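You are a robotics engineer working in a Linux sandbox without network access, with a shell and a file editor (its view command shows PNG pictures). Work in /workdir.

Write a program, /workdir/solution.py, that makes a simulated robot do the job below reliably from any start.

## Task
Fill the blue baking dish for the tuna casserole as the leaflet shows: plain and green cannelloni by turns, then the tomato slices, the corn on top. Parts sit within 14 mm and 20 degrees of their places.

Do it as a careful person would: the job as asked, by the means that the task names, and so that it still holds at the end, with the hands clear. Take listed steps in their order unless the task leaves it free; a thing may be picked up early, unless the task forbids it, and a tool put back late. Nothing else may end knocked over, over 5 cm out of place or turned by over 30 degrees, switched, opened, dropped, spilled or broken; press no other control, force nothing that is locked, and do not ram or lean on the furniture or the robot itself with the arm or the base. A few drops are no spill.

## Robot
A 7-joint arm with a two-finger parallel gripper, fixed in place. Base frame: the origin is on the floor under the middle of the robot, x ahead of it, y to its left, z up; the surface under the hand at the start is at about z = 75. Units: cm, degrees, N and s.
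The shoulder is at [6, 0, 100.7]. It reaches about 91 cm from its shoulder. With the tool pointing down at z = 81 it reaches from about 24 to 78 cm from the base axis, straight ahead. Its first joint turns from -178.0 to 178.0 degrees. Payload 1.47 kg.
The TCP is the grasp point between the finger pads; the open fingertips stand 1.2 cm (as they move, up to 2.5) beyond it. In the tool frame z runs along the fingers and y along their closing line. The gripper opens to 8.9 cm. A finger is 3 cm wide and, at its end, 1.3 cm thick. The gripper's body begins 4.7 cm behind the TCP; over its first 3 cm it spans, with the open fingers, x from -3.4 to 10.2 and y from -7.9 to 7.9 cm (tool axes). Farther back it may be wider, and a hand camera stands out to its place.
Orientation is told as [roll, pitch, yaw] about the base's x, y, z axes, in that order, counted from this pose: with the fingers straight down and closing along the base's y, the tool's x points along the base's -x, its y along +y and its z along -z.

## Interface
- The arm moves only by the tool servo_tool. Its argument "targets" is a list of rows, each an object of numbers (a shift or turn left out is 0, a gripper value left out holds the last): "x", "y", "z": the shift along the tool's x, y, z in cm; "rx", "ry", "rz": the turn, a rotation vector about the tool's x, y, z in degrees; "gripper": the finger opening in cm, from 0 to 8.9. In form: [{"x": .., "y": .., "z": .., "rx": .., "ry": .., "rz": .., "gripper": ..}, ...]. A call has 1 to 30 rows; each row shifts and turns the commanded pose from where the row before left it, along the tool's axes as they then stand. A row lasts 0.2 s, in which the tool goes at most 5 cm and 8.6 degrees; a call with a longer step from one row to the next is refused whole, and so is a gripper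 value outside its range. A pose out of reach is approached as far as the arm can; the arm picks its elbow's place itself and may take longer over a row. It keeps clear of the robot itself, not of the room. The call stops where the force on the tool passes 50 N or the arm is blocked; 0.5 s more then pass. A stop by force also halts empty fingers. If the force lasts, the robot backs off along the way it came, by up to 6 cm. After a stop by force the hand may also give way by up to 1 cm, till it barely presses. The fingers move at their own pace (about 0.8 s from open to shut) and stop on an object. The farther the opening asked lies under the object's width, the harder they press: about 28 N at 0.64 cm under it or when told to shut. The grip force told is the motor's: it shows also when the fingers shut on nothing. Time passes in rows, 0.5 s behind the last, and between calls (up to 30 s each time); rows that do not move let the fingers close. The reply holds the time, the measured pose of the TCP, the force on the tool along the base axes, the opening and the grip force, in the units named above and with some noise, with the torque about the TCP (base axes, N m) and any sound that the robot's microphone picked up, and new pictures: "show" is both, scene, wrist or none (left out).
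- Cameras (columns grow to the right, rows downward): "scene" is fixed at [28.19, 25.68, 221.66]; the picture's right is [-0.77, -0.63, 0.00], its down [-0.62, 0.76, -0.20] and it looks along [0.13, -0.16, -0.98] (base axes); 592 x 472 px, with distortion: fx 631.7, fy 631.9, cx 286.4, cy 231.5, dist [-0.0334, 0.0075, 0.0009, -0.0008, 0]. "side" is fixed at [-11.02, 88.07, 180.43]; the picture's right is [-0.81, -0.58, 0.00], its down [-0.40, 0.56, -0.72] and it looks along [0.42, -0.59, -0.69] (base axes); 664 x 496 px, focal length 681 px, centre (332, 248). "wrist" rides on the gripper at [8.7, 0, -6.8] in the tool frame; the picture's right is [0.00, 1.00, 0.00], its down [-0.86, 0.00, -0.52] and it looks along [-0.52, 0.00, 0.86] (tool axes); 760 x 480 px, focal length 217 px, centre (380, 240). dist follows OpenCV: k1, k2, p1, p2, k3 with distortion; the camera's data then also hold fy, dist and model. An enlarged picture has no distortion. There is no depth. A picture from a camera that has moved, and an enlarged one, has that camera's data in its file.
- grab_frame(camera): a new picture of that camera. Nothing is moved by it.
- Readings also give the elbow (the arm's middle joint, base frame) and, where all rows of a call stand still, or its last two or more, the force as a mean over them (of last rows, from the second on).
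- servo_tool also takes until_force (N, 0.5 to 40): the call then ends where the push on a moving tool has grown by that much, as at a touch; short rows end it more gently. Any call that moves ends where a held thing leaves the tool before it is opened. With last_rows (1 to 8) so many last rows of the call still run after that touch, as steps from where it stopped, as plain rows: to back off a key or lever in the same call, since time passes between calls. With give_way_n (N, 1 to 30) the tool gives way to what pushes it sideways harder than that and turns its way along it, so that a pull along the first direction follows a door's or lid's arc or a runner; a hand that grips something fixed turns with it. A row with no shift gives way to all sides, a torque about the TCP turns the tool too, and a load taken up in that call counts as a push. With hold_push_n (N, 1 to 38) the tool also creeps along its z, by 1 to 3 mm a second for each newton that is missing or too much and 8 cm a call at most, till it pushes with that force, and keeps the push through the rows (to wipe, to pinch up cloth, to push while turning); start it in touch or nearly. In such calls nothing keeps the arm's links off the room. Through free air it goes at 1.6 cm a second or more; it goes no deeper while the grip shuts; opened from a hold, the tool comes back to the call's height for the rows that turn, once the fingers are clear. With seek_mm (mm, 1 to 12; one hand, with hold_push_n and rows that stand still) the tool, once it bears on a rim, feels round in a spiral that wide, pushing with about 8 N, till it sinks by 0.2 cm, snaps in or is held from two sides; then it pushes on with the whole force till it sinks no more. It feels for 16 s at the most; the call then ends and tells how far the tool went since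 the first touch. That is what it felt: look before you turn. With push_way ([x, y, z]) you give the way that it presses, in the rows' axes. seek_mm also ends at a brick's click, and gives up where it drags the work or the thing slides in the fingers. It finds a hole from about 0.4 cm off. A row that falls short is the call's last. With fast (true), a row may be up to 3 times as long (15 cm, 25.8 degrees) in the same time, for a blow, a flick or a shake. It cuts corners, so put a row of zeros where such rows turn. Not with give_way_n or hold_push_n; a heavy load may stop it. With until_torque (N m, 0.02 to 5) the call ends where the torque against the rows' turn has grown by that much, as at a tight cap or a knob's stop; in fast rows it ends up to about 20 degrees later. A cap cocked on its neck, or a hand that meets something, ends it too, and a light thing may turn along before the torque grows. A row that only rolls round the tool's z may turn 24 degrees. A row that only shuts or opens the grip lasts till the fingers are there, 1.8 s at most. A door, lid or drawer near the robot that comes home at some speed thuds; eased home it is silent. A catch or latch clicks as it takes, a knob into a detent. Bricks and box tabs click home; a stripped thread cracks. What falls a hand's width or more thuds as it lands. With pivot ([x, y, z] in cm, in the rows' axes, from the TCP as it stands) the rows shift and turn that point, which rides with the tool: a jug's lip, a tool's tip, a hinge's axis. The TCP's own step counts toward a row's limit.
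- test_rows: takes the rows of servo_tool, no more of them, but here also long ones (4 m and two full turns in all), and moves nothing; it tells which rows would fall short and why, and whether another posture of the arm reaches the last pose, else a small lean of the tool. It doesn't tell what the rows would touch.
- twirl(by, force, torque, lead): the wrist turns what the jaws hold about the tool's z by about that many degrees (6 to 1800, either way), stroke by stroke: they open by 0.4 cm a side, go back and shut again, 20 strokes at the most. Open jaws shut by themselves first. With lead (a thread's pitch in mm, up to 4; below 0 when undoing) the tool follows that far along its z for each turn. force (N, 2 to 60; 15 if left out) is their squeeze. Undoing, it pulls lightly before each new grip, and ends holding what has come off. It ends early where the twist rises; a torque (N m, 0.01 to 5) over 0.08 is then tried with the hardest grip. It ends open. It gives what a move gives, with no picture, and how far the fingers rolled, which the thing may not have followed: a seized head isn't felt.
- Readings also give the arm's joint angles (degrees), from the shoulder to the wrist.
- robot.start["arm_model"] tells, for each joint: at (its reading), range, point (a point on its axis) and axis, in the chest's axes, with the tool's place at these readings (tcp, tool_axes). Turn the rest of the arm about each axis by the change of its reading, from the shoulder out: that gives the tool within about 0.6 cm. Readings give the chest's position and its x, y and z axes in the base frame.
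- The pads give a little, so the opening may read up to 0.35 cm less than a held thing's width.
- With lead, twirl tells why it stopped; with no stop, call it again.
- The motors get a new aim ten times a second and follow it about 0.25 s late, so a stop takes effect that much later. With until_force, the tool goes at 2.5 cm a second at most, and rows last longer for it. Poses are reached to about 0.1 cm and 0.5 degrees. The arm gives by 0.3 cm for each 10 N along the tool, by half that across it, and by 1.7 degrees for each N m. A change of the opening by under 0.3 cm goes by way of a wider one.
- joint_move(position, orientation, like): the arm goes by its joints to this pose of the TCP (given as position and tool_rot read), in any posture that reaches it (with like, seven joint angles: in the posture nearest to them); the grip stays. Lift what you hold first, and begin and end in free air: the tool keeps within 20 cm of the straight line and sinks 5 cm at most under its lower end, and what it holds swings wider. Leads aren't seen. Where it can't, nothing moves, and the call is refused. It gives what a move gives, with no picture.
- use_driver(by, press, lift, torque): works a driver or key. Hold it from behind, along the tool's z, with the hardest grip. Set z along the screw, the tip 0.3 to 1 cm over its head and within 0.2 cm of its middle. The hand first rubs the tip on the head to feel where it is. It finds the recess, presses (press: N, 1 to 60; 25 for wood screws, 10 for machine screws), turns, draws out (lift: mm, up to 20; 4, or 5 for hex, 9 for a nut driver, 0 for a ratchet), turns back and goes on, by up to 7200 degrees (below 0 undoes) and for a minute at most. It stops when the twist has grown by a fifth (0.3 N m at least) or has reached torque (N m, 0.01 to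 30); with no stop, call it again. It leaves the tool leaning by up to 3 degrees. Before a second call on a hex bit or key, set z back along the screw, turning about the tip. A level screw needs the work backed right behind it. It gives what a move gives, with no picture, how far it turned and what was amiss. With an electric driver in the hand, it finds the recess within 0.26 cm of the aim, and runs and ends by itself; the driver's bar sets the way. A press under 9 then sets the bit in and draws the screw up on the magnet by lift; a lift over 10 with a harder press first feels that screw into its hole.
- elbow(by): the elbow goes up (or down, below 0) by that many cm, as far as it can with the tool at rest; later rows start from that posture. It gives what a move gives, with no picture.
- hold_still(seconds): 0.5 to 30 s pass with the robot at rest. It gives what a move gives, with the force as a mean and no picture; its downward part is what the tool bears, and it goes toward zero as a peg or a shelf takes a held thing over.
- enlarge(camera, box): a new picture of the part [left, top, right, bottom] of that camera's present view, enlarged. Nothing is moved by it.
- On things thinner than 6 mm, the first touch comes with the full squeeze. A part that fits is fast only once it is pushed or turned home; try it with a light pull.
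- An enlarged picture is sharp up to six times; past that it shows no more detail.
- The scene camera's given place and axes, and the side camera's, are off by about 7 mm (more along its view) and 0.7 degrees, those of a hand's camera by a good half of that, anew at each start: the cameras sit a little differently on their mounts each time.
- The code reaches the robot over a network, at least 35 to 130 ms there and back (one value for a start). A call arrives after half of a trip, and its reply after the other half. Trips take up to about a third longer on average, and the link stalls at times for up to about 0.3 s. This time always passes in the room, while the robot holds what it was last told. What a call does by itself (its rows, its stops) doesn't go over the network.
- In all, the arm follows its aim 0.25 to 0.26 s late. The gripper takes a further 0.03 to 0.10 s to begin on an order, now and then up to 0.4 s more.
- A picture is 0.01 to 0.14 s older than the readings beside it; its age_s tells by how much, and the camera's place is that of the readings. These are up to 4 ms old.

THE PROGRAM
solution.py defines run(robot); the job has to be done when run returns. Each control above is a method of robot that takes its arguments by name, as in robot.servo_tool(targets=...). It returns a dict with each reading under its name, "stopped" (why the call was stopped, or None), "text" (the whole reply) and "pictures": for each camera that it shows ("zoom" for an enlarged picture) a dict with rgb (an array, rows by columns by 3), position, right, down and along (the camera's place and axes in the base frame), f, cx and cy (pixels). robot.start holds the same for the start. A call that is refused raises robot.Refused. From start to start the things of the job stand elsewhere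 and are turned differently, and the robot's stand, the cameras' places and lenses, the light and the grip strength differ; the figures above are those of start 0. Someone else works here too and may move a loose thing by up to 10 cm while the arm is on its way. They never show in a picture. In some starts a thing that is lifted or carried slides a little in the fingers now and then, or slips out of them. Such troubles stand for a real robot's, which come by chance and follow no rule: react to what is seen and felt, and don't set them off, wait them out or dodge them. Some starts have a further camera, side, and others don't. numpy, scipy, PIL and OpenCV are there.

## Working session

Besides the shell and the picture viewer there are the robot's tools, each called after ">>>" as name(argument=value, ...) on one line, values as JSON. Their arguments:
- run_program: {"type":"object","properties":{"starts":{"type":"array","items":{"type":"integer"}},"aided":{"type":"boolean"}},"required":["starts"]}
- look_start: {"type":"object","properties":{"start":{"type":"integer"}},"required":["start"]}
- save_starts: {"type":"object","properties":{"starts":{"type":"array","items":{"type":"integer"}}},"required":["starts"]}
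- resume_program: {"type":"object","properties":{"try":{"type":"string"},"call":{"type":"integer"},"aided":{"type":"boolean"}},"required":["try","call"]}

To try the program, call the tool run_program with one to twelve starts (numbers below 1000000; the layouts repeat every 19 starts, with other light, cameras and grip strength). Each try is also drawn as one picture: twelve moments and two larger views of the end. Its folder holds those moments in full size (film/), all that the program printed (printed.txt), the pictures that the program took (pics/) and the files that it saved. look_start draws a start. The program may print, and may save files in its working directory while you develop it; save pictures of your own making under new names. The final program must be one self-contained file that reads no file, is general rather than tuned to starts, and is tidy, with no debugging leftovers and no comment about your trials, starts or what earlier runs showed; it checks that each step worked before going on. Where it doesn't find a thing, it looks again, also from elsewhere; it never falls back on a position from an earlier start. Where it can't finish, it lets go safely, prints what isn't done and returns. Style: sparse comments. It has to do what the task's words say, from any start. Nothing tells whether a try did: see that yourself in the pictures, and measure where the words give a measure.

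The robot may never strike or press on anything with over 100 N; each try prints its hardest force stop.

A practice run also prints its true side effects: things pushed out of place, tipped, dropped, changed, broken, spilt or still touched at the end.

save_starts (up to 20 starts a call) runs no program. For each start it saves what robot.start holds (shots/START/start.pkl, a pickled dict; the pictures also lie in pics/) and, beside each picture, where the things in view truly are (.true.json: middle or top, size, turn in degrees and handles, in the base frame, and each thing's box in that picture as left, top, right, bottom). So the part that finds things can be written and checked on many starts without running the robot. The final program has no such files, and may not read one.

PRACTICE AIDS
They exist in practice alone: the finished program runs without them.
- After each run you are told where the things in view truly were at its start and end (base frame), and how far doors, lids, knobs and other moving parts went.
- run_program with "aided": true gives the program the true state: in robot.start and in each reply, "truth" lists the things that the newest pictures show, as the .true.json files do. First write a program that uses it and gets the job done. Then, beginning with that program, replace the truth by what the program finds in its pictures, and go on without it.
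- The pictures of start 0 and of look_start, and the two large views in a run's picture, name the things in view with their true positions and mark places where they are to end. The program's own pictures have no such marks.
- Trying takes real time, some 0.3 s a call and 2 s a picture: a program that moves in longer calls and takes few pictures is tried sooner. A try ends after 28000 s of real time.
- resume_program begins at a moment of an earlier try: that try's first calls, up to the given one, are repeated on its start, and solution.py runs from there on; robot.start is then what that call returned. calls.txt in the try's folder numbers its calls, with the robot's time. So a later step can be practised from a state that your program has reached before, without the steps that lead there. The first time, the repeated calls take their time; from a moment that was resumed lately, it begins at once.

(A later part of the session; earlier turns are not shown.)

View /workdir/view/a.png

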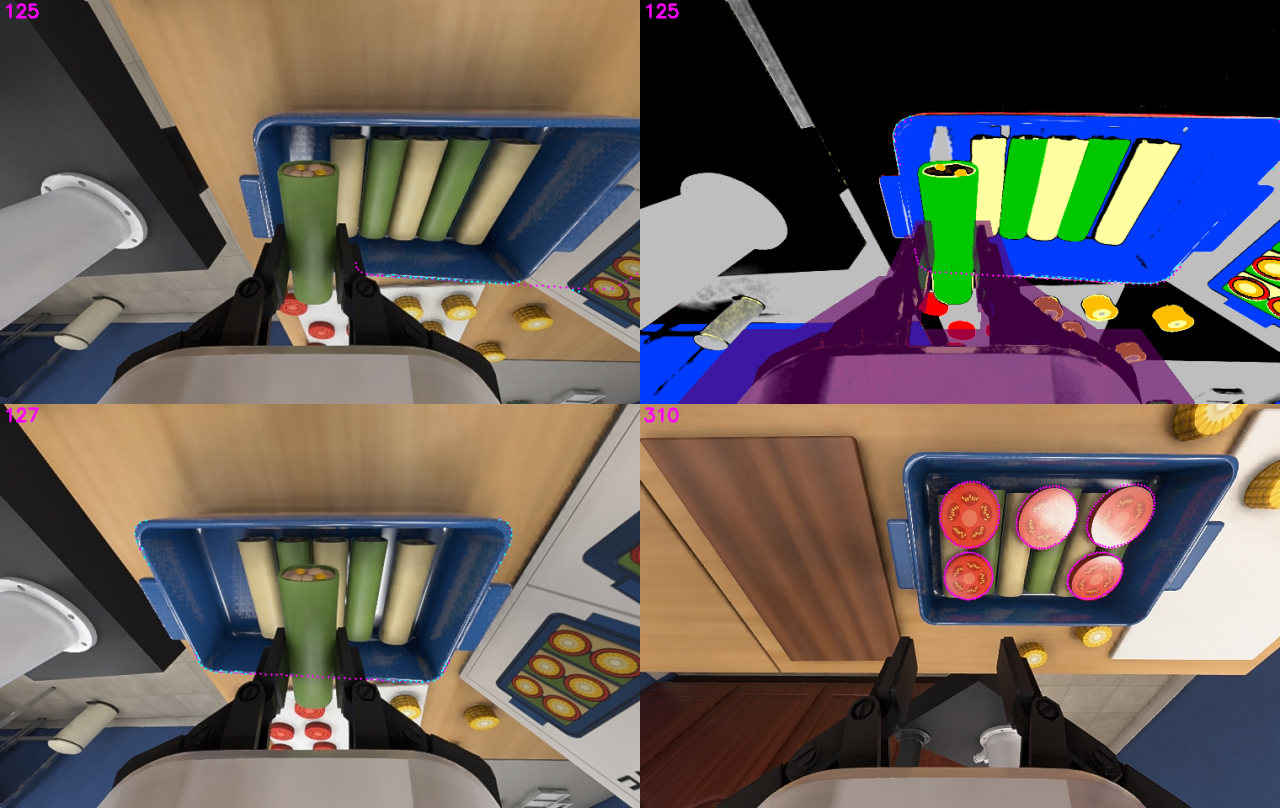

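```bash
cd /workdir; ls; wc -l src/*; cat build.sh; cat src/a_vision.py
```

```text
build.sh
dev
pics
runs
shots
solution.py
src
src_v1
src_v2
src_v3
start0
view
  596 src/a_vision.py
  193 src/b_motion.py
  101 src/b_study.py
  270 src/c_plans.py
  540 src/d_job.py
  147 src/z_dev.py
 1847 total
#!/bin/bash
cd /workdir; cat src/a_vision.py src/b_motion.py src/b_study.py src/c_plans.py src/d_job.py > dev/sol.py
if [ "$1" = final ]; then cp dev/sol.py solution.py; else cat dev/sol.py src/z_dev.py > solution.py; fi
python -c "import ast;ast.parse(open('solution.py').read())" && wc -l solution.py
"""Fill the baking dish as the leaflet shows: cannelloni by turns, tomato slices, corn.

Everything is found with the wrist camera, by fitting the outlines of the known shapes.
Units are cm and degrees, in the robot's base frame unless a name says otherwise.
"""
import functools
import itertools
from collections import Counter
from dataclasses import dataclass, replace

import cv2
import numpy as np
from scipy.ndimage import binary_fill_holes
from scipy.optimize import differential_evolution, least_squares
from scipy.spatial.transform import Rotation

UP = np.array([0.0, 0.0, 1.0])
SHOULDER = np.array([6.0, 0.0, 100.7])
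TABLE = 75.0
BOARDS = {"white": 0.8, "brown": 1.0}
DISH_RIM = 6.2
DISH_OUTER, DISH_INNER = np.array([12.05, 7.35]), np.array([11.45, 6.6])
SIZE = {"plain": np.array([10.5, 3.06, 2.32]), "green": np.array([10.5, 3.06, 2.2]),
        "tomato": np.array([5.12, 5.12, 0.96]), "corn": np.array([4.05, 4.05, 1.8])}
TUBES = ("plain", "green")
LEAFLET_WIDTH, LEAFLET_HEIGHT, LEAFLET_LEAN, LEAFLET_DEPTH = 42.0, 30.0, 30.0, 20.0
# Middle (across, up) and slant of each dish drawn on the leaflet.
LEAFLET_DRAWINGS = [(-13.7, 18.9, -13), (-0.3, 18.9, -13), (13.2, 18.9, -13),
                    (-13.7, 5.8, -13), (-0.2, 7.0, -13), (13.3, 6.4, 0)]

FINGERS_DOWN = np.diag([1.0, -1.0, -1.0])
REPORTED_ZERO = np.diag([-1.0, 1.0, -1.0])
CARRY_HEIGHT = TABLE + DISH_RIM + 3.3
SURVEY_HEIGHT = 110.0
RELEASE_GAP = 0.45
# How far off (cm, degrees) a part is let be, by how often its place has been corrected.
ALLOWED = (1.4, 20.0)
TOLERANCES = [(1.15, 16.0), (1.25, 18.0)] + [(1.35, 19.0)] * 4 + [(2.2, 60.0)]


# ---------------------------------------------------------------- geometry

def turn(vector):
    return Rotation.from_rotvec(vector, degrees=True).as_matrix()


def heading(angle):
    return np.array([np.cos(np.radians(angle)), np.sin(np.radians(angle)), 0.0])


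def bearing(vector):
    return np.degrees(np.arctan2(vector[1], vector[0]))


def azimuth(point):
    return bearing(point - SHOULDER)


def wrap(angle, period=360.0):
    return (angle + period / 2) % period - period / 2


def flat_distance(a, b):
    return float(np.hypot(a[0] - b[0], a[1] - b[1]))


def at_height(points, z):
    return np.asarray(points) * (1, 1, 0) + UP * z


def ramp(x, low, high):
    return np.clip((x - low) / (high - low), 0.0, 1.0)


def box_distance(points, half, rounding=0.0):
    """Signed distance to a rounded box about the origin, in any number of dimensions."""
    q = np.abs(points) - np.asarray(half) + rounding
    return np.linalg.norm(np.maximum(q, 0), axis=-1) + np.minimum(q.max(axis=-1), 0) - rounding


@dataclass(eq=False)
class Pose:
    """A place and its axes (columns). Things lie with z up and x along their length."""
    at: np.ndarray
    axes: np.ndarray
    kind: str = ""

    def world(self, points):
        return np.asarray(points) @ self.axes.T + self.at

    def local(self, points):
        return (np.asarray(points) - self.at) @ self.axes

    def moved(self, change):
        """Shifted along its own axes and, with three more numbers, turned about them."""
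        axes = self.axes @ turn(change[3:]) if len(change) > 3 else self.axes
        return Pose(self.world(change[:3]), axes, self.kind)

    def carrying(self, inner):
        return Pose(self.world(inner.at), self.axes @ inner.axes, inner.kind)

    def relative(self, other):
        return Pose(self.local(other.at), self.axes.T @ other.axes, other.kind)

    @property
    def yaw(self):
        return bearing(self.axes[:, 0])

    @property
    def tilt(self):
        return np.degrees(np.arccos(min(1.0, abs(self.axes[2, 2]))))


def lying(at, yaw=0.0, kind=""):
    return Pose(np.array(at, float), turn(UP * yaw), kind)


def face_up(part):
    return part if part.axes[2, 2] >= 0 else replace(part, axes=part.axes @ FINGERS_DOWN)


def rings(kind):
    """Closed curves whose convex hull is the thing's shape."""
    t = np.linspace(0, 2 * np.pi, 48, endpoint=False) + np.pi / 48
    c, s = np.cos(t), np.sin(t)
    if kind == "dish":
        def ring(inset, z):
            corner = 1.5 - inset
            return np.c_[np.sign(c) * (DISH_OUTER[0] - 1.5) + corner * c,
                         np.sign(s) * (DISH_OUTER[1] - 1.5) + corner * s, np.full_like(t, z)]
        return [ring(0.0, DISH_RIM - 0.25), ring(0.15, DISH_RIM), ring(0.5, 0.3)]
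    x, y, z = SIZE[kind] / 2
    if kind in TUBES:
        c, s = np.sign(c) * np.abs(c) ** 0.8, np.sign(s) * np.abs(s) ** 0.8
        return [np.c_[np.full_like(t, end), y * c, z * s] for end in (-x, x)]
    return [np.c_[x * c, y * s, np.full_like(t, level)] for level in (0.1 - z, z - 0.1)]


RINGS = {kind: rings(kind) for kind in ("dish", *SIZE)}


# ---------------------------------------------------------------- the hand's shape

def tip_reach(opening):
    """How far the fingertips stand beyond the TCP; the fingers swing on 5.5 cm links."""
    return np.sqrt(5.5 ** 2 - (opening / 2 - 0.9) ** 2) - 3.0


def hand_blocks(opening):
    """Convex pieces of the hand in the tool frame, each as a list of corners."""
    tip, pad = tip_reach(opening), opening / 2
    blocks = []
    for side in (-1, 1):
        for width, profile in ((1.5, [(0, 0), (0.75, 0), (0.75, 4), (0, 4)]),
                               (1.0, [(0.7, 0.8), (1.35, 0.8), (1.6, 4.5), (0.2, 4.5)]),
                               (1.6, [(0.2, 4.2), (1.6, 4.2), (4.6, 7.2), (-0.3, 7.2)])):
            blocks.append(np.array([(x, side * (pad + out), tip - back)
                                    for x in (-width, width) for out, back in profile]))
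    blocks.append(np.array(list(itertools.product((-3.5, 3.5), (-5.2, 5.2), (-4.7, -7.5)))))
    return blocks


# ---------------------------------------------------------------- pictures

class View:
    """A wrist picture with its colour maps; `mount` corrects the camera's given pose."""

    def __init__(self, picture, tool, opening, mount, wood=None):
        self.rgb = picture["rgb"].astype(np.float32)
        self.focal = picture["f"]
        self.centre = np.array([picture["cx"], picture["cy"]]) - 0.5
        self.given = Pose(np.array(picture["position"], float),
                          np.array([picture[k] for k in ("right", "down", "along")], float).T)
        self.tool, self.opening = tool, opening
        self.sort_colours(*self.hues(wood))
        self.remount(mount)

    def hues(self, wood):
        """Log ratios of red to green and green to blue, and the brightness, against the table top's."""
        smooth = cv2.GaussianBlur(self.rgb, (0, 0), 0.7)
        logs = np.log(smooth + 4)
        a, b, light = logs[..., 0] - logs[..., 1], logs[..., 1] - logs[..., 2], smooth.max(axis=2)
        full_red, full_green, full_blue = np.moveaxis(ramp(smooth, 244, 251), 2, 0)
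        guess, reach = ((0.25, 0.42), (0.13, 0.2)) if wood is None else (wood, (0.06, 0.1))
        wooden = (abs(a - guess[0]) < reach[0]) & (abs(b - guess[1]) < reach[1]) & (light > 90)
        sound = wooden & (full_red == 0)
        if sound.sum() > 8000:
            wood = float(np.median(a[sound])), float(np.median(b[sound])), float(np.median(light[wooden]))
        self.wood = wood
        wood = wood or (0.24, 0.37, 180.0)
        a, b, light = a - wood[0] + 0.24, (b - wood[1] + 0.37) * (1 - full_green * full_blue), light / wood[2]
        # An overexposed channel is restored as for white, pasta or wood, whichever the others suggest.
        dull = ramp(smooth[..., 1] * np.exp(wood[0]) / wood[2], 1.25, 1.19) * ramp(b, 0.1, 0.2)
        woody = np.maximum(dull, ramp(b, 0.32, 0.35) * ramp(b, 0.48, 0.42)) * full_red * (1 - full_green)
        woody = cv2.morphologyEx(woody, cv2.MORPH_OPEN, np.ones((5, 5), np.uint8))
        a += full_red * np.maximum(0.08 * ramp(b, 0.05, 0.15) + 0.16 * woody - a, 0)
        return a, b + full_green * 0.1 * ramp(b, 0.04, 0.1), light

    def sort_colours(self, a, b, light):
        # Shaded flanks take on the table's hue.
        lit, shade = ramp(light, 0.12, 0.2), ramp(light, 0.8, 0.4)
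        warm = ramp(a + 0.1 * b, -0.01, 0.04) * lit
        green = ramp(a - 0.13 * shade * ramp(b, 0.45, 0.65), -0.03, -0.09) * ramp(b, 0.1, 0.22) * lit
        self.maps = {
            "plain": warm * ramp(b - 2.1 * a + 0.13 * shade, -0.06, 0.02) * ramp(b, 0.13, 0.2) * ramp(b, 0.72, 0.6),
            "corn": warm * ramp(b - 2.1 * a, -0.06, 0.02) * ramp(b, 0.45, 0.62) * (1 - green),
            "green": green,
            "tomato": (ramp(a, 0.06, 0.14) * ramp(light, 0.3, 0.45)
                       * ramp(b - a * (0.33 + 0.3 * ramp(a, 0.55, 0.75)), 0.06, -0.02)),
            "dish": ramp(a + b, -0.1, -0.3) * ramp(b, 0.0, -0.08),
            "white": ramp(np.hypot(a, b), 0.2, 0.13) * ramp(light, 0.5, 0.65),
            "brown": (ramp(a, 0.22, 0.28) * ramp(a, 0.7, 0.6) * ramp(b - a, 0.02, -0.04)
                      * ramp(b - 0.3 * a, -0.02, 0.04) * ramp(light, 1.0, 0.9)),
        }

    def remount(self, mount):
        self.camera = self.given.carrying(Pose(mount[:3], turn(mount[3:])))
        self.hand = np.zeros(self.rgb.shape[:2], np.float32)
        for block in hand_blocks(self.opening):
            self.paint(self.hand, self.tool.world(block))
        self.calibrated = bool(mount.any())
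        margin = 5 if self.calibrated else 41
        self.hand = cv2.dilate(self.hand, np.ones((margin, margin), np.uint8))

    def paint(self, mask, points):
        """Fill the picture of the points' convex hull, cut off just in front of the camera."""
        depth = self.camera.local(points)[:, 2] - 1.0
        ahead, behind = depth > 0, depth <= 0
        if not ahead.any():
            return
        share = depth[ahead, None] / (depth[ahead, None] - depth[behind])
        cuts = points[ahead, None] + share[..., None] * (points[behind] - points[ahead, None])
        pixels = self.project(np.vstack([points[ahead], cuts.reshape(-1, 3)]))
        hull = cv2.convexHull(pixels.astype(np.float32))
        cv2.fillConvexPoly(mask, np.round(hull).astype(np.int32), 1.0)

    def project(self, points, camera=None):
        q = (camera or self.camera).local(points)
        return self.centre + self.focal * q[..., :2] / np.maximum(q[..., 2:], 0.01)

    def scale(self, points):
        """Pixels per cm at these points."""
        return self.focal / np.maximum(self.camera.local(points)[..., 2], 1.0)

    def hidden(self, covers=()):
        """Mask of what the hand and these things cover; a "rim" covers all outside the dish."""
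        mask = self.hand.copy()
        for cover in covers:
            patch = np.zeros_like(mask)
            self.paint(patch, cover.world(corners(cover.kind)))
            mask = np.maximum(mask, 1 - patch if cover.kind == "rim" else patch)
        return mask

    def in_sight(self, thing, hidden):
        """The share of the thing's outline that nothing covers."""
        pixels = self.project(thing.world(corners(thing.kind)))
        return 1.0 - float(sample(hidden, pixels, 1.0).mean())

    def filled(self, part, hidden):
        """The share of the part's picture that has its colour, or glare."""
        patch = np.zeros_like(hidden)
        self.paint(patch, part.world(corners(part.kind) * 0.85))
        patch *= 1 - hidden
        return float(np.sum(np.maximum(self.maps[part.kind], self.maps["white"]) * patch) / max(patch.sum(), 1.0))


def corners(kind):
    if kind == "rim":
        return RINGS["dish"][1] * (*(1 - 0.5 / DISH_OUTER), 1)
    if kind != "leaflet":
        return np.vstack(RINGS[kind])
    sheet = leaflet_points(np.array(list(itertools.product((-1, 1), (0, 1))))
                           * (LEAFLET_WIDTH / 2, LEAFLET_HEIGHT))
    return np.vstack([sheet, sheet * (1, 1, 0)])


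def top_of(part):
    return part.world(corners(part.kind))[:, 2].max()


def sample(image, pixels, outside=0.0):
    grid = np.clip(pixels, -9, 9999).astype(np.float32)
    flat = grid.reshape(-1, 2)
    rows = np.resize(flat, (len(flat) // 1024 + 1, 1024, 2))
    values = cv2.remap(image, rows, None, cv2.INTER_LINEAR,
                       borderMode=cv2.BORDER_CONSTANT, borderValue=outside)
    return values.reshape(-1, *image.shape[2:])[:len(flat)].reshape(grid.shape[:-1] + image.shape[2:])


def plan_grid(middle, radius, z, cell):
    steps = np.arange(-radius, radius + cell / 2, cell)
    x, y = np.meshgrid(middle[0] + steps, middle[1] + steps)
    return np.dstack([x, y, np.full_like(x, z)])


# ---------------------------------------------------------------- outline fitting

def outline(view, thing):
    """Points (in the thing's frame) on the border of its colour, with outward pixel normals."""
    curves = RINGS[thing.kind]
    if thing.kind in TUBES:
        # The filling shows at the ends, so only the arcs that face the camera count.
        ring = curves[0]
        edge = np.roll(ring, -1, 0) - np.roll(ring, 1, 0)
        facing = np.einsum("ij,ij->i", np.cross(edge, (1, 0, 0)),
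                           thing.local(view.camera.at) - ring) > 0
        first = np.argmax(facing & ~np.roll(facing, 1))
        arc = (first + np.arange(max(facing.sum(), 2))) % len(ring)
        loop = np.vstack([curves[0][arc], curves[1][arc[::-1]]])
    else:
        cloud = np.vstack(curves)
        pixels = view.project(thing.world(cloud)).astype(np.float32)
        loop = cloud[cv2.convexHull(pixels, returnPoints=False)[:, 0]]
    loop = np.vstack([loop, loop[:1]])
    strides = np.diff(loop, axis=0)
    if thing.kind != "dish":
        # Foreshortened stretches get fewer points.
        sight_line = thing.local(view.camera.at) / np.linalg.norm(view.camera.at - thing.at)
        strides = strides - 0.9 * np.outer(strides @ sight_line, sight_line)
    length = np.r_[0, np.cumsum(np.linalg.norm(strides, axis=1))]
    stations = np.linspace(0, length[-1], 160 if thing.kind == "dish" else 64, endpoint=False)

    def along(shift):
        return np.column_stack([np.interp((stations + shift) % length[-1], length, c) for c in loop.T])

    points = along(0.0)
    pixels = view.project(thing.world(points))
    tangent = view.project(thing.world(along(0.1))) - view.project(thing.world(along(-0.1)))
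    normals = tangent[:, ::-1] * (1, -1) / (np.linalg.norm(tangent, axis=1, keepdims=True) + 1e-9)
    normals *= np.sign(np.sum(normals * (pixels - pixels.mean(axis=0))))
    keep = view.camera.local(thing.world(points))[:, 2] > 2.0
    if thing.kind == "dish":
        keep &= (points[:, 2] > DISH_RIM - 0.5) & (abs(points[:, 1]) > 4.2)
    return points[keep], pixels[keep], normals[keep]


def find_edges(view, thing, hidden, reach):
    """Search across the outline, `reach` cm each way, for the end of the thing's colour."""
    points, pixels, normals = outline(view, thing)
    clear = sample(hidden, pixels[:, None] + normals[:, None] * np.array([[-3], [0], [3]]), 1.0)
    clear = clear.max(axis=1) < 0.5 if len(points) else np.zeros(0, bool)
    points, pixels, normals = points[clear], pixels[clear], normals[clear]
    if len(points) < 3:
        return points[:0], pixels[:0], normals[:0], 0
    # A tube's place along its length is the least sure, so its ends are sought farther off.
    stretch = 1.0 + 1.2 * ((thing.kind in TUBES and reach > 0.5) & (abs(points[:, 0]) > 5.2))
    span = np.clip(reach * stretch * view.scale(thing.world(points)), 2.0, 50.0)
    offsets = np.arange(-2 * int(span.max()) - 8, 2 * int(span.max()) + 9) / 2
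    probes = pixels[:, None] + normals[:, None] * offsets[:, None]
    colour, rgb = sample(view.maps[thing.kind], probes), sample(view.rgb, probes)
    step = cv2.filter2D(colour, -1, np.array([[1.0] * 6 + [0] + [-1.0] * 6]) / 6)
    step[cv2.dilate(sample(hidden, probes, 1.0), np.ones((1, 7), np.uint8)) > 0.5] = 0
    distance = abs(offsets) / span[:, None]
    best = np.argmax(step * (distance <= 1) * (1 - 0.3 * distance), axis=1)
    rows = np.arange(len(points))
    found = (step[rows, best] > 0.35) & (distance[rows, best] <= 1)
    # The steepest change of the raw colours nearby places the edge within a pixel.
    slope = np.sum(np.gradient(rgb, axis=1) ** 2, axis=2) ** 2
    slope *= abs(offsets - offsets[best, None]) <= 1.5
    shift = (slope @ offsets) / (slope.sum(axis=1) + 1e-6)
    edges = pixels + normals * shift[:, None]
    return points[found], edges[found], (normals / stretch[:, None])[found], len(points)


def misfit(view, thing, edges, camera=None):
    points, pixels, normals, _ = edges
    return np.sum((view.project(thing.world(points), camera) - pixels) * normals, axis=1)


def fit(thing, views, freedom, covers=(), reaches=(1.2, 0.6, 0.3, 0.25)):
    """Fit a thing to its edges; `freedom` is the spread allowed along and about its axes.

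    Returns the pose and the share of the visible outline that bears it out.
    """
    freedom = np.array(freedom, float)
    masks = [view.hidden(covers) for view in views]
    change = np.zeros(6)
    for reach in reaches:
        pose = thing.moved(change * freedom)
        edges = [find_edges(view, pose, mask, reach) for view, mask in zip(views, masks)]
        if sum(len(e[0]) for e in edges) < 12:
            return thing, 0.0

        def errors(c):
            moved = thing.moved(c * freedom)
            return np.concatenate([misfit(v, moved, e) for v, e in zip(views, edges)])

        spread = max(0.8, 0.35 * reach * float(np.mean([v.scale(pose.at) for v in views])))
        error = errors(change)
        slopes = np.column_stack([(errors(change + d) - error) * 100 for d in np.eye(6) / 100])
        step = np.zeros(6)
        for _ in range(6):
            weighted = slopes.T * (0.3 / spread ** 2 / (1 + ((error + slopes @ step) / spread) ** 2) ** 2)
            step = -np.linalg.solve(weighted @ slopes + np.eye(6), weighted @ error + change)
        change += step
    pose = thing.moved(change * freedom)
    shares = [np.sum(abs(misfit(v, pose, e)) < max(1.2, 0.12 * v.scale(pose.at))) / max(e[3], 24)
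              for v, e in zip(views, edges)]
    return pose, float(min(shares))


def fit_part(part, views, covers=(), **options):
    swing = (3, 8, 20) if part.kind in TUBES else (10, 10, 0)
    part, share = fit(part, views, (2, 2, 1, *swing), covers, **options)
    return face_up(part), share


def slid_to(part, z, view):
    """The part moved along the line of sight to this height."""
    eye = view.camera.at
    return replace(part, at=eye + (part.at - eye) * (z - eye[2]) / (part.at[2] - eye[2]))


def fit_unsure(guess, view, covers):
    """Fit a part from a rough guess; it may also lie higher, rolled, slanted or on edge."""
    best = fit_part(guess, [view], covers)
    if guess.kind in TUBES:
        slides = [(-1.8, 0, 0), (1.8, 0, 0)]
        slants = [(slide, 0, 0, 0, pitch, 0) for slide in (-1, 1) for pitch in (0, -30, 30)]
    else:
        slides = []
        slants = [(0, 0, 0, *heading(angle) * tilt) for tilt in (45, 90) for angle in range(0, 360, tilt)]
    raised = [slid_to(guess, guess.at[2] + rise, view) for rise in (1.2, 4.5)]
    for starts, enough, margin in (([best[0].moved(slide) for slide in slides], 0.9, 0.03),
                                   (raised, 0.8, 0.1),
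                                   ([pose.moved(slant) for pose in raised for slant in slants], 0.8, 0.15)):
        if starts and best[1] < enough:
            other = max((fit_part(start, [view], covers) for start in starts), key=lambda result: result[1])
            best = other if other[1] > max(best[1] + margin, 0.65) else best
    return best


def fit_held(part, view):
    """A held part can only have slid and swung between the pads."""
    unmoved = fit(part, [view], (0.4, 0.1, 0.2, 1, 3, 1), reaches=(0.5, 0.3, 0.25))
    if unmoved[1] > 0.8:
        return unmoved
    guesses = [part.moved(np.array([slide, 0, 0, 0, swing, 0]))
               for slide in (0, -1.5, 1.5) for swing in (0, -25, 25)]
    slid = max((fit(guess, [view], (2, 0.1, 1, 1, 15, 1)) for guess in guesses), key=lambda result: result[1])
    return slid if slid[1] > unmoved[1] + 0.1 else unmoved


def fit_dish(dish, views, covers=(), reaches=(1.5, 0.8, 0.4, 0.25)):
    lift = 0.0 if views[0].calibrated else 1.0
    return fit(dish, views, (3, 3, lift, 0, 0, 15), covers, reaches)


def calibrate(dish, views, mount):
    """Find how the camera sits on its mount, from views of the dish from several sides."""
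    spread = np.array([0.5, 0.5, 0.5, 0.5, 0.5, 0.5, 5, 5, 20])
    values = np.r_[mount, 0, 0, 0]

    def placed(v):
        return dish.moved(np.array([v[6], v[7], 0, 0, 0, v[8]]))

    for reach in (2.0, 1.2, 0.6, 0.3, 0.25):
        edges = [find_edges(view, placed(values), view.hand, reach) for view in views]

        def errors(v):
            offset = Pose(v[:3], turn(v[3:6]))
            return np.concatenate([misfit(view, placed(v), e, view.given.carrying(offset))
                                   for view, e in zip(views, edges)])

        values = least_squares(lambda v: np.r_[errors(v) * 0.3, v / spread], values,
                               loss="soft_l1", f_scale=reach, x_scale=spread).x
        for view in views:
            view.remount(values[:6])
    share = np.sum(abs(errors(values)) < 1.5) / max(sum(e[3] for e in edges), 100)
    return values[:6], placed(values), float(share)


# ---------------------------------------------------------------- finding things

def stencil(kind, yaw, cell):
    """Kernel that answers 1 to a patch of this outline standing alone."""
    radius = 17.0 if kind == "dish" else SIZE[kind][0] / 2 + 2.5
    points = plan_grid((0, 0), round(radius / cell) * cell, 0.0, cell) @ turn(UP * yaw)
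    if kind == "dish":
        distance = box_distance(points[..., :2], DISH_OUTER, 1.5)
        inner, outer = (distance < -0.3) & (distance > -2.5), (distance > 1.2) & (distance < 3.2)
    else:
        half = SIZE[kind][:2] / 2
        distance = box_distance(points[..., :2], half, 0.3 if kind in TUBES else half[0])
        inner = (distance < -0.1) & (distance > (-9 if kind in TUBES else -0.7))
        outer = (distance > 0.7) & (distance < 1.6)
    return (inner / inner.sum() - outer / outer.sum()).astype(np.float32)


def spot(view, kind, middle, radius, z, hidden, least, limit=12):
    """Rough poses of things of one kind, from a plan of the picture at height z."""
    cell = 0.6 if kind == "dish" else 0.3
    grid = plan_grid(middle, radius, z, cell)
    pixels = view.project(grid)
    plan = sample(view.maps[kind], pixels) * (1 - sample(hidden, pixels, 1.0))
    plan[view.scale(grid) < 2.5] = 0
    yaws = np.arange(0, 180, 10) if kind in ("dish", *TUBES) else np.zeros(1)
    answers = np.array([cv2.filter2D(plan, -1, stencil(kind, yaw, cell)) for yaw in yaws])
    score = answers.max(axis=0)
    found = []
    while len(found) < limit and score.max() > least:
        peak = np.unravel_index(np.argmax(score), score.shape)
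        thing = lying(grid[peak], yaws[np.argmax(answers[:, peak[0], peak[1]])], kind)
        found.append(thing)
        half = DISH_OUTER if kind == "dish" else SIZE[kind][:2] / 2
        score[box_distance(thing.local(grid)[..., :2], half) < 0.6] = 0
    return found


def find_dish(view, middle, radius, covers=(), guesses=(), least=0.55):
    """The dish within the arm's reach that the view bears out best, or None."""
    def best_of(starts):
        fits = [fit_dish(replace(start, at=at_height(start.at, TABLE)), [view], covers) for start in starts]
        return max(((replace(dish, at=at_height(dish.at, TABLE)), share) for dish, share in fits
                    if 22 < flat_distance(dish.at, SHOULDER) < 72), key=lambda result: result[1], default=(None, 0.0))

    dish, share = best_of([*guesses, *spot(view, "dish", middle, radius, TABLE + 4.5, view.hidden(covers), 0.35, 4)])
    if 0.25 < share < 0.9:
        # The long sides also fit a dish that stands farther along.
        slid = best_of([dish.moved(np.array([slide, 0, 0])) for slide in (-10, -8, -6, -4, -2, 2, 4, 6, 8, 10)])
        if slid[1] > share + 0.03:
            dish, share = slid
    return dish if share > least else None


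def coincide(part, other, distance):
    """Whether two sightings are of the same part."""
    along, across = abs((other.at - part.at) @ turn(UP * part.yaw))[:2]
    if part.kind in TUBES and abs(wrap(part.yaw - other.yaw, 180)) < 30:
        along = max(0.0, along - 4.0)
    return part.kind == other.kind and np.hypot(along, across) < distance


def find_parts(view, kind, middle, radius, base, covers=()):
    """Parts of one kind that lie on something at about the height `base`."""
    height, hidden = SIZE[kind][2], view.hidden(covers)
    found = []
    for guess in spot(view, kind, middle, radius, base + 0.7 * height, hidden, 0.3):
        if view.in_sight(guess, hidden) < 0.6:
            continue
        part, share = fit_unsure(guess.moved(UP * -0.2 * height), view, covers)
        eye = part.local(view.camera.at)
        plausible = view.filled(part, hidden) > 0.7 and abs(eye[0]) < 0.9 * np.linalg.norm(eye)
        if (share > 0.55 and TABLE - 1.0 < part.at[2] < TABLE + 10.0 and view.in_sight(part, hidden) > 0.75
                and (plausible or kind not in TUBES)):
            found.append((share, part))
    found.sort(key=lambda entry: -entry[0])
    parts = []
    for _, part in found:
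        if not any(coincide(part, other, 1.5) for other in parts):
            parts.append(part)
    return parts


def leaflet_points(marks):
    """Places on the sheet (across, up) in the leaflet's frame, whose y points to its back."""
    lean = np.radians(LEAFLET_LEAN)
    return np.c_[marks[:, 0], marks[:, 1] * np.sin(lean), marks[:, 1] * np.cos(lean)]


def leaflet_marks():
    frame = np.array([(x, y) for x in (-3, 0, 3) for y in (-2.7, 2.7)] + [(-4.9, 0), (4.9, 0)])
    blue = np.vstack([frame @ turn(UP * slant)[:2, :2].T + (x, y) for x, y, slant in LEAFLET_DRAWINGS])
    paper = np.array([(x, y) for x in (-20.3, -6.7, 6.7, 20.3) for y in np.arange(1.0, 24, 3)]
                     + [(x, 0.7) for x in np.arange(-18.0, 19, 3)])
    beside = np.array([(x, -0.9, 0.0) for x in np.arange(-20.0, 21, 4)])
    edges = leaflet_points(np.array([(x, y) for x in (-22.0, 22.0) for y in (1.0, 4, 8, 12, 16)]))
    return [("dish", leaflet_points(blue), 0.5), ("white", leaflet_points(paper), 0.5),
            ("white", np.vstack([beside, edges]), -0.4)]


def find_leaflet(views, dish):
    """Search round the dish for the sheet whose margins and drawings fit the pictures."""
    def score(places, yaw, blur):
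        total = np.zeros(len(places))
        for colour, marks, weight in leaflet_marks():
            points = places[:, None] + marks @ turn(UP * yaw).T
            seen, sums = 8.0, 0.0
            for view, maps in zip(views, blurred[blur]):
                pixels = view.project(points)
                visible = 1 - sample(view.hand, pixels, 1.0)
                seen = seen + visible.sum(axis=1)
                sums = sums + (sample(maps[colour], pixels) * visible).sum(axis=1)
            total += weight * sums / seen
        return total

    blurred = {blur: [{c: cv2.GaussianBlur(view.maps[c], (0, 0), blur) for c in ("dish", "white")}
                      for view in views] for blur in (4.0, 1.5)}
    middle, yaw = dish.at, azimuth(dish.at) - 90
    for radius, cell, swing, notch, blur in ((40, 2.0, 70, 7, 4.0), (3, 0.5, 6, 1.5, 1.5)):
        places = plan_grid(middle, radius, TABLE + 0.2, cell).reshape(-1, 3)
        yaws = yaw + np.arange(-swing, swing + 0.1, notch)
        scores = np.array([score(places, y, blur) for y in yaws])
        i, j = np.unravel_index(np.argmax(scores), scores.shape)
        middle, yaw = places[j], yaws[i]
    return lying(middle, yaw, "leaflet"), float(scores.max())
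```

```bash
cd /workdir; cat src/b_motion.py src/b_study.py
```

```text
# ---------------------------------------------------------------- clearance and reach

def extrude(across, along):
    return (np.hypot(np.maximum(across, 0), np.maximum(along, 0))
            + np.minimum(np.maximum(across, along), 0))


def distance_to(thing, points):
    p = thing.local(points)
    if thing.kind == "dish":
        across = np.maximum(box_distance(p[..., :2], DISH_OUTER, 1.5), -box_distance(p[..., :2], DISH_INNER, 0.9))
        wall = extrude(across, p[..., 2] - DISH_RIM)
        return np.minimum(wall, box_distance(abs(p) - (13.0, 0, 5.2), (1.0, 3.3, 1.0)))
    if thing.kind == "leaflet":
        lean = np.radians(LEAFLET_LEAN)
        half = np.array([LEAFLET_WIDTH, LEAFLET_DEPTH, LEAFLET_HEIGHT * np.cos(lean)]) / 2
        block = box_distance(p - half * (0, 1, 1), half)
        return np.maximum(block, p[..., 2] * np.sin(lean) - p[..., 1] * np.cos(lean)) - 1.5
    half = SIZE[thing.kind] / 2
    if thing.kind in TUBES:
        return extrude(box_distance(p[..., 1:], (1.55, 1.2), 0.9), abs(p[..., 0]) - half[0])
    return extrude(np.hypot(p[..., 0], p[..., 1]) - half[0], abs(p[..., 2]) - half[2])


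def within(dish, points):
    return box_distance(dish.local(points)[..., :2], DISH_OUTER, 1.5) < -0.3


@functools.cache
def hand_balls(opening):
    """The hand's surface as balls in the tool frame: x, y, z and radius."""
    tip, pad = tip_reach(opening), opening / 2
    finger = [(x, out, back) for x in np.linspace(-1.5, 1.5, 5)
              for out in (0.0, 0.75) for back in (0.0, 1.3, 2.6, 3.9)]
    finger += [(x, 1.3 + 0.07 * back, back) for x in (-1, 0, 1) for back in (0.8, 1.7, 2.6, 3.5)]
    finger += [(x, out, back) for x in (-1.6, 0, 1.6)
               for out, back in ((1.6, 4.3), (2.0, 4.7), (2.4, 5.05), (3.2, 5.8), (4.0, 6.4), (4.7, 7.0))]
    balls = [(x, side * (pad + out), tip - back, 0.0) for side in (-1, 1) for x, out, back in finger]
    balls += [(x, y, -4.7, 0.0) for x in (-3.5, 0, 3.5) for y in np.linspace(-5.1, 5.1, 7)]
    balls += [(8.5, 0, -7.0, 2.3), (5.5, 0, -7.2, 2.5), (6.5, 0, -11.0, 3.0)]
    balls += [(0, 0, z, 5.5) for z in (-10.5, -14.5, -18.5, -22.5, -26.5)]
    return np.array(balls)


def wrist_of(tool):
    return tool.world((0, 0, -24.7))


def clearance(tools, opening, things, held=None):
    """Least distance between the things and the hand, forearm and load at these tool poses."""
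    balls = hand_balls(round(opening, 1))
    if held:
        load = held.world(np.vstack([corners(held.kind)[::6] * (share, 1, 1) for share in (1.0, 0.6, 0.2)]))
        balls = np.vstack([balls, np.c_[load, np.zeros(len(load))]])
    shares = np.array([[0.12], [0.24], [0.36]])
    points = np.array([np.vstack([tool.world(balls[:, :3]),
                                  wrist_of(tool) * (1 - shares) + (SHOULDER + UP * 12) * shares])
                       for tool in tools])
    radii = np.r_[balls[:, 3], 6.5, 6.5, 6.5]
    return min((float((distance_to(thing, points) - radii).min()) for thing in things), default=99.0)


def reach_margin(tool):
    """How much farther the arm could stretch or fold, or less than 0 where it can't get there."""
    span, z = wrist_of(tool) - SHOULDER, tool.axes[:, 2]
    along = span @ z
    across = np.linalg.norm(span - along * z)
    return min(64.6 - np.hypot(across - 7.6, along), np.hypot(*span[:2]) - 21.0,
               (145.0 - abs(posture(tool)[3])) / 5)


# ---------------------------------------------------------------- moving

def tool_axes(facing, lean=(0.0, 0.0)):
    """Fingers down with the camera's side towards `facing`, then slanted along `lean`."""
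    return turn([lean[1], -lean[0], 0]) @ turn(UP * facing) @ FINGERS_DOWN


def posture(tool):
    """Radius, azimuth, height, the wrist's twist from camera-outward, and the lean (x, y)."""
    lean = heading(bearing(tool.axes[:, 2]))[:2] * tool.tilt
    facing = bearing(turn([-lean[1], lean[0], 0]) @ tool.axes[:, 0])
    around = azimuth(tool.at)
    return np.r_[flat_distance(tool.at, SHOULDER), around, tool.at[2], wrap(facing - around), lean]


def stance(radius, around, z, twist=0.0, *lean):
    at = at_height(SHOULDER + radius * heading(around), z)
    return Pose(at, tool_axes(around + twist, lean or (0.0, 0.0)))


def looking_out(radius, around, z, lean=25.0):
    return stance(radius, around, z, 0.0, *heading(around)[:2] * lean)


def steps(postures, stride=4.5):
    """Tool poses, a row apart, through these postures."""
    poses = []
    for a, b in itertools.pairwise(postures):
        d = b - a
        length = np.linalg.norm([d[0], max(a[0], b[0]) * np.radians(d[1]), d[2]])
        count = int(max(length / stride, np.linalg.norm([d[1] + d[3], d[4], d[5]]) / 7.0)) + 1
        poses += [stance(*(a + d * (i + 1) / count)) for i in range(count)]
    return poses


def angle_between(a, b):
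    return np.degrees(np.arccos(np.clip((np.trace(a.axes.T @ b.axes) - 1) / 2, -1, 1)))


def cheapest(options, penalty):
    """The (cost, option) with the least cost plus penalty; penalties are never negative."""
    best = (np.inf, None)
    for cost, option in sorted(options, key=lambda entry: entry[0]):
        if cost >= best[0]:
            break
        cost += penalty(option)
        if cost < best[0]:
            best = (cost, option)
    return best


def route(start, goal, opening, things, held):
    """The rows of the shortest low way that keeps clear of the things."""
    a, b = posture(start), posture(goal)
    wanted = min(1.5, *(clearance([end], opening, things, held) - 0.15 for end in (start, goal)))
    options = [(0.0, [a, b])]
    for inward, sideways, up in itertools.product((0, 5, 10, 16, 24), (0, -8, 8, -16, 16), (0, 3, 7, 25)):
        shift = np.array([-inward, sideways, up, 0, 0, 0])
        for early, late in ((0.3, 0.7), (0.0, 0.7), (0.3, 1.0), (0.0, 1.0)):
            cost = 1 + inward + abs(sideways) + 2 * up + late - early
            options.append((cost, [a, a + early * (b - a) + shift, a + late * (b - a) + shift, b]))

    def penalty(postures):
        poses = steps(postures, 3.0)
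        stretch = min(0.0, reach_margin(start)) - min(reach_margin(pose) for pose in poses)
        return 100 * max(0.0, wanted - clearance(poses, opening, things, held)) + 20 * max(0.0, stretch)

    return steps(cheapest(options, penalty)[1])


class Arm:
    def __init__(self, robot):
        self.robot = robot
        self.read(robot.start)

    def read(self, reply):
        self.reply, self.opening = reply, reply["opening"]
        rotation = Rotation.from_euler("xyz", reply["tool_rot"], degrees=True).as_matrix()
        self.tool = Pose(np.array(reply["position"], float), rotation @ REPORTED_ZERO)

    def unwind(self, goal):
        """Go to the goal in the posture that leaves the wrist free to turn both ways."""
        angles = Rotation.from_matrix(goal.axes @ REPORTED_ZERO).as_euler("xyz", degrees=True)
        self.read(self.robot.joint_move(position=goal.at.tolist(), orientation=angles.tolist(),
                                        like=[float(azimuth(goal.at)), -20, 0, 110, 0, 110, 0]))

    def follow(self, poses, opening=None, **options):
        """Returns whether the tool went all the way."""
        rows = []
        for a, b in itertools.pairwise([self.tool, *poses]):
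            step = a.relative(b)
            values = np.r_[step.at, Rotation.from_matrix(step.axes).as_rotvec(degrees=True)]
            rows.append(dict(zip(("x", "y", "z", "rx", "ry", "rz"), values.tolist())))
        if opening is not None:
            rows[0]["gripper"] = float(np.clip(opening, 0.0, 8.9))
        for first in range(0, len(rows), 30):
            self.read(self.robot.servo_tool(targets=rows[first:first + 30], **options))
            if self.reply["stopped"]:
                return False
        return True

    def is_at(self, goal):
        return np.linalg.norm(self.tool.at - goal.at) < 1.0 and angle_between(self.tool, goal) < 4

    def go(self, goal, stride=4.5, opening=None, **options):
        return self.follow(steps([posture(self.tool), posture(goal)], stride), opening, **options)

    def feel(self, goal):
        """Move gently until something is touched. Returns how far short of the goal it ended."""
        way = goal.at - self.tool.at
        count = int(np.linalg.norm(way) / 0.3) + 1
        a, b = posture(self.tool), posture(goal)
        self.follow([stance(*(a + (b - a) * (i + 1) / count)) for i in range(count)], until_force=3.0)
        return float((goal.at - self.tool.at) @ way / (np.linalg.norm(way) + 1e-6))

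    def grip(self, opening):
        self.follow([self.tool, self.tool], opening)

    def settle(self):
        self.follow([self.tool] * 3)


# ---------------------------------------------------------------- parts that may lie on each other

class Evidence:
    """What views from above the dish say about one part, given the others of its layer."""

    def __init__(self, views, kind, dish, others):
        self.views, self.kind, self.gains = views, kind, []
        self.solids = [dish, *others]
        for view in views:
            own = view.maps[kind] * (1 - view.maps["dish"])
            if kind == "plain":
                own = np.maximum(own, ramp(view.rgb[..., 0], 235, 245) * (1 - view.maps["white"]))
            elif kind != "green":
                own = np.maximum(own, binary_fill_holes(own > 0.5) * (1 - view.maps["green"]))
            # Glare, or a tube of the other colour, may hide it and so says little against it.
            excused = np.max([view.maps[c] for c in ("white", *(TUBES if kind in TUBES else ()))], axis=0)
            taken = view.hidden([replace(dish, kind="rim"), *(other for other in others if other.kind == kind)])
            gain = own * (1 - taken) - (1 - own) * (1 - 0.8 * excused) * (1 - view.hand)
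            self.gains.append(np.float32(gain / view.scale(dish.at + 3 * UP) ** 2 / SIZE[kind][:2].prod()))
        self.shell = corners(kind)[::2]
        self.core = np.vstack([self.shell[::4] * (1 - SIZE[kind][2] / SIZE[kind]) * share for share in (1, 0.6, 0.2)])

    def support(self, part):
        """The colour that a part here would explain, in its own areas, less what speaks against it."""
        points, total = part.world(self.shell), 0.0
        for view, gain in zip(self.views, self.gains):
            hull = cv2.convexHull(np.float32(np.clip(view.project(points), 0, np.array(gain.shape[::-1]) - 1)))
            x, y, width, height = cv2.boundingRect(hull)
            mask = cv2.fillConvexPoly(np.zeros((height, width), np.uint8), np.int32((hull - (x, y)) * 16), 1, shift=4)
            total += cv2.mean(gain[y:y + height, x:x + width], mask)[0] * cv2.contourArea(hull)
        core = part.world(self.core)
        room = min(core[:, 2].min() - TABLE - 0.6, *(distance_to(solid, core).min() for solid in self.solids))
        return total / len(self.views) - 0.35 * max(0.0, SIZE[self.kind][2] / 2 - 0.15 - room)

    def best_near(self, part, reach):
        def cost(change):
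            moved = part.moved(change * reach)
            return 0.0004 * moved.tilt + 0.004 * np.linalg.norm(moved.at - part.at) - self.support(moved)

        best = differential_evolution(cost, [(-1, 1)] * 6, x0=np.zeros(6), popsize=6, maxiter=50,
                                      tol=0, atol=0.001, polish=False, seed=0)
        return part.moved(best.x * reach)

    def flat(self, part, level):
        return self.best_near(lying(at_height(part.at, level), part.yaw, self.kind), (1.5, 1.5, 0, 0, 0, 20))

    def refit(self, part, level):
        """The part flat at the layer's level, unless the views clearly show otherwise."""
        free = self.best_near(part, (1.5, 1.5, 2, 60, 30, 20) if self.kind in TUBES else (1.5, 1.5, 2, 60, 60, 0))
        flat = self.flat(free, level)
        # A shaded flank looks much like a tilt, so a tilt alone needs more proof than a wrong height.
        proof = 0.045 if abs(free.at[2] - level) > 0.45 else 0.065
        return flat if self.support(flat) > self.support(free) - proof else face_up(free)

    def search(self, level):
        """One more part, from guesses all over the colour that is unexplained; or None."""
        random, guesses = np.random.default_rng(0), []
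        for view, gain in zip(self.views, self.gains):
            pixels = np.argwhere(cv2.erode(gain, np.ones((7, 7), np.uint8)) > 0)[:, ::-1]
            for pixel in random.permutation(pixels)[::4][:400]:
                at = view.camera.world((*(pixel - view.centre) / view.focal, 1.0))
                guess = slid_to(lying(at, random.uniform(0, 360), self.kind), level + 3 * abs(random.normal()), view)
                guesses.append(guess.moved(random.normal(size=6) * (0.7, 0.7, 0, 0, 50 * random.random(), 0)))
        best = max((self.best_near(guess, (2.5, 2.5, 2.5, 45, 45, 35))
                    for guess in sorted(guesses, key=self.support)[-3:]), key=self.support, default=None)
        return best if best and self.support(best) > 0.12 else None


def study(views, dish, believed, kinds, level):
    """The parts of these kinds that best explain the views, beginning with those believed in place."""
    def given(parts, kind, but=None):
        return Evidence(views, kind, dish, [part for part in parts if part is not but])

    def completed(parts):
        for kind in sorted(kinds):
            while len(parts) < 7 and (part := given(parts, kind).search(level)):
                parts = [*parts, part]
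        return parts

    def refitted(parts):
        for old in sorted(parts, key=lambda part: -part.at[2]):
            parts = [part for part in parts if part is not old]
            evidence = given(parts, old.kind)
            part = evidence.refit(old, level)
            if evidence.support(part) > 0.06:
                parts.append(part)
        return parts

    def worth(parts):
        return sum(given(parts[:i], part.kind).support(part) - 0.1 - 0.045 * (part.at[2] != level)
                   for i, part in enumerate(parts))

    placed = [given(believed, part.kind, part).flat(part, level) for part in believed]
    first = refitted(completed(placed))
    if all(given(first, part.kind, part).support(part) > 0.58 for part in first):
        return first
    # What is found first may claim another part's colour, so other orders are tried as well.
    starts = [refitted(placed), [part for part in first if part.at[2] == level]]
    return max([refitted(first)] + [refitted(refitted(completed(start))) for start in starts], key=worth)
```

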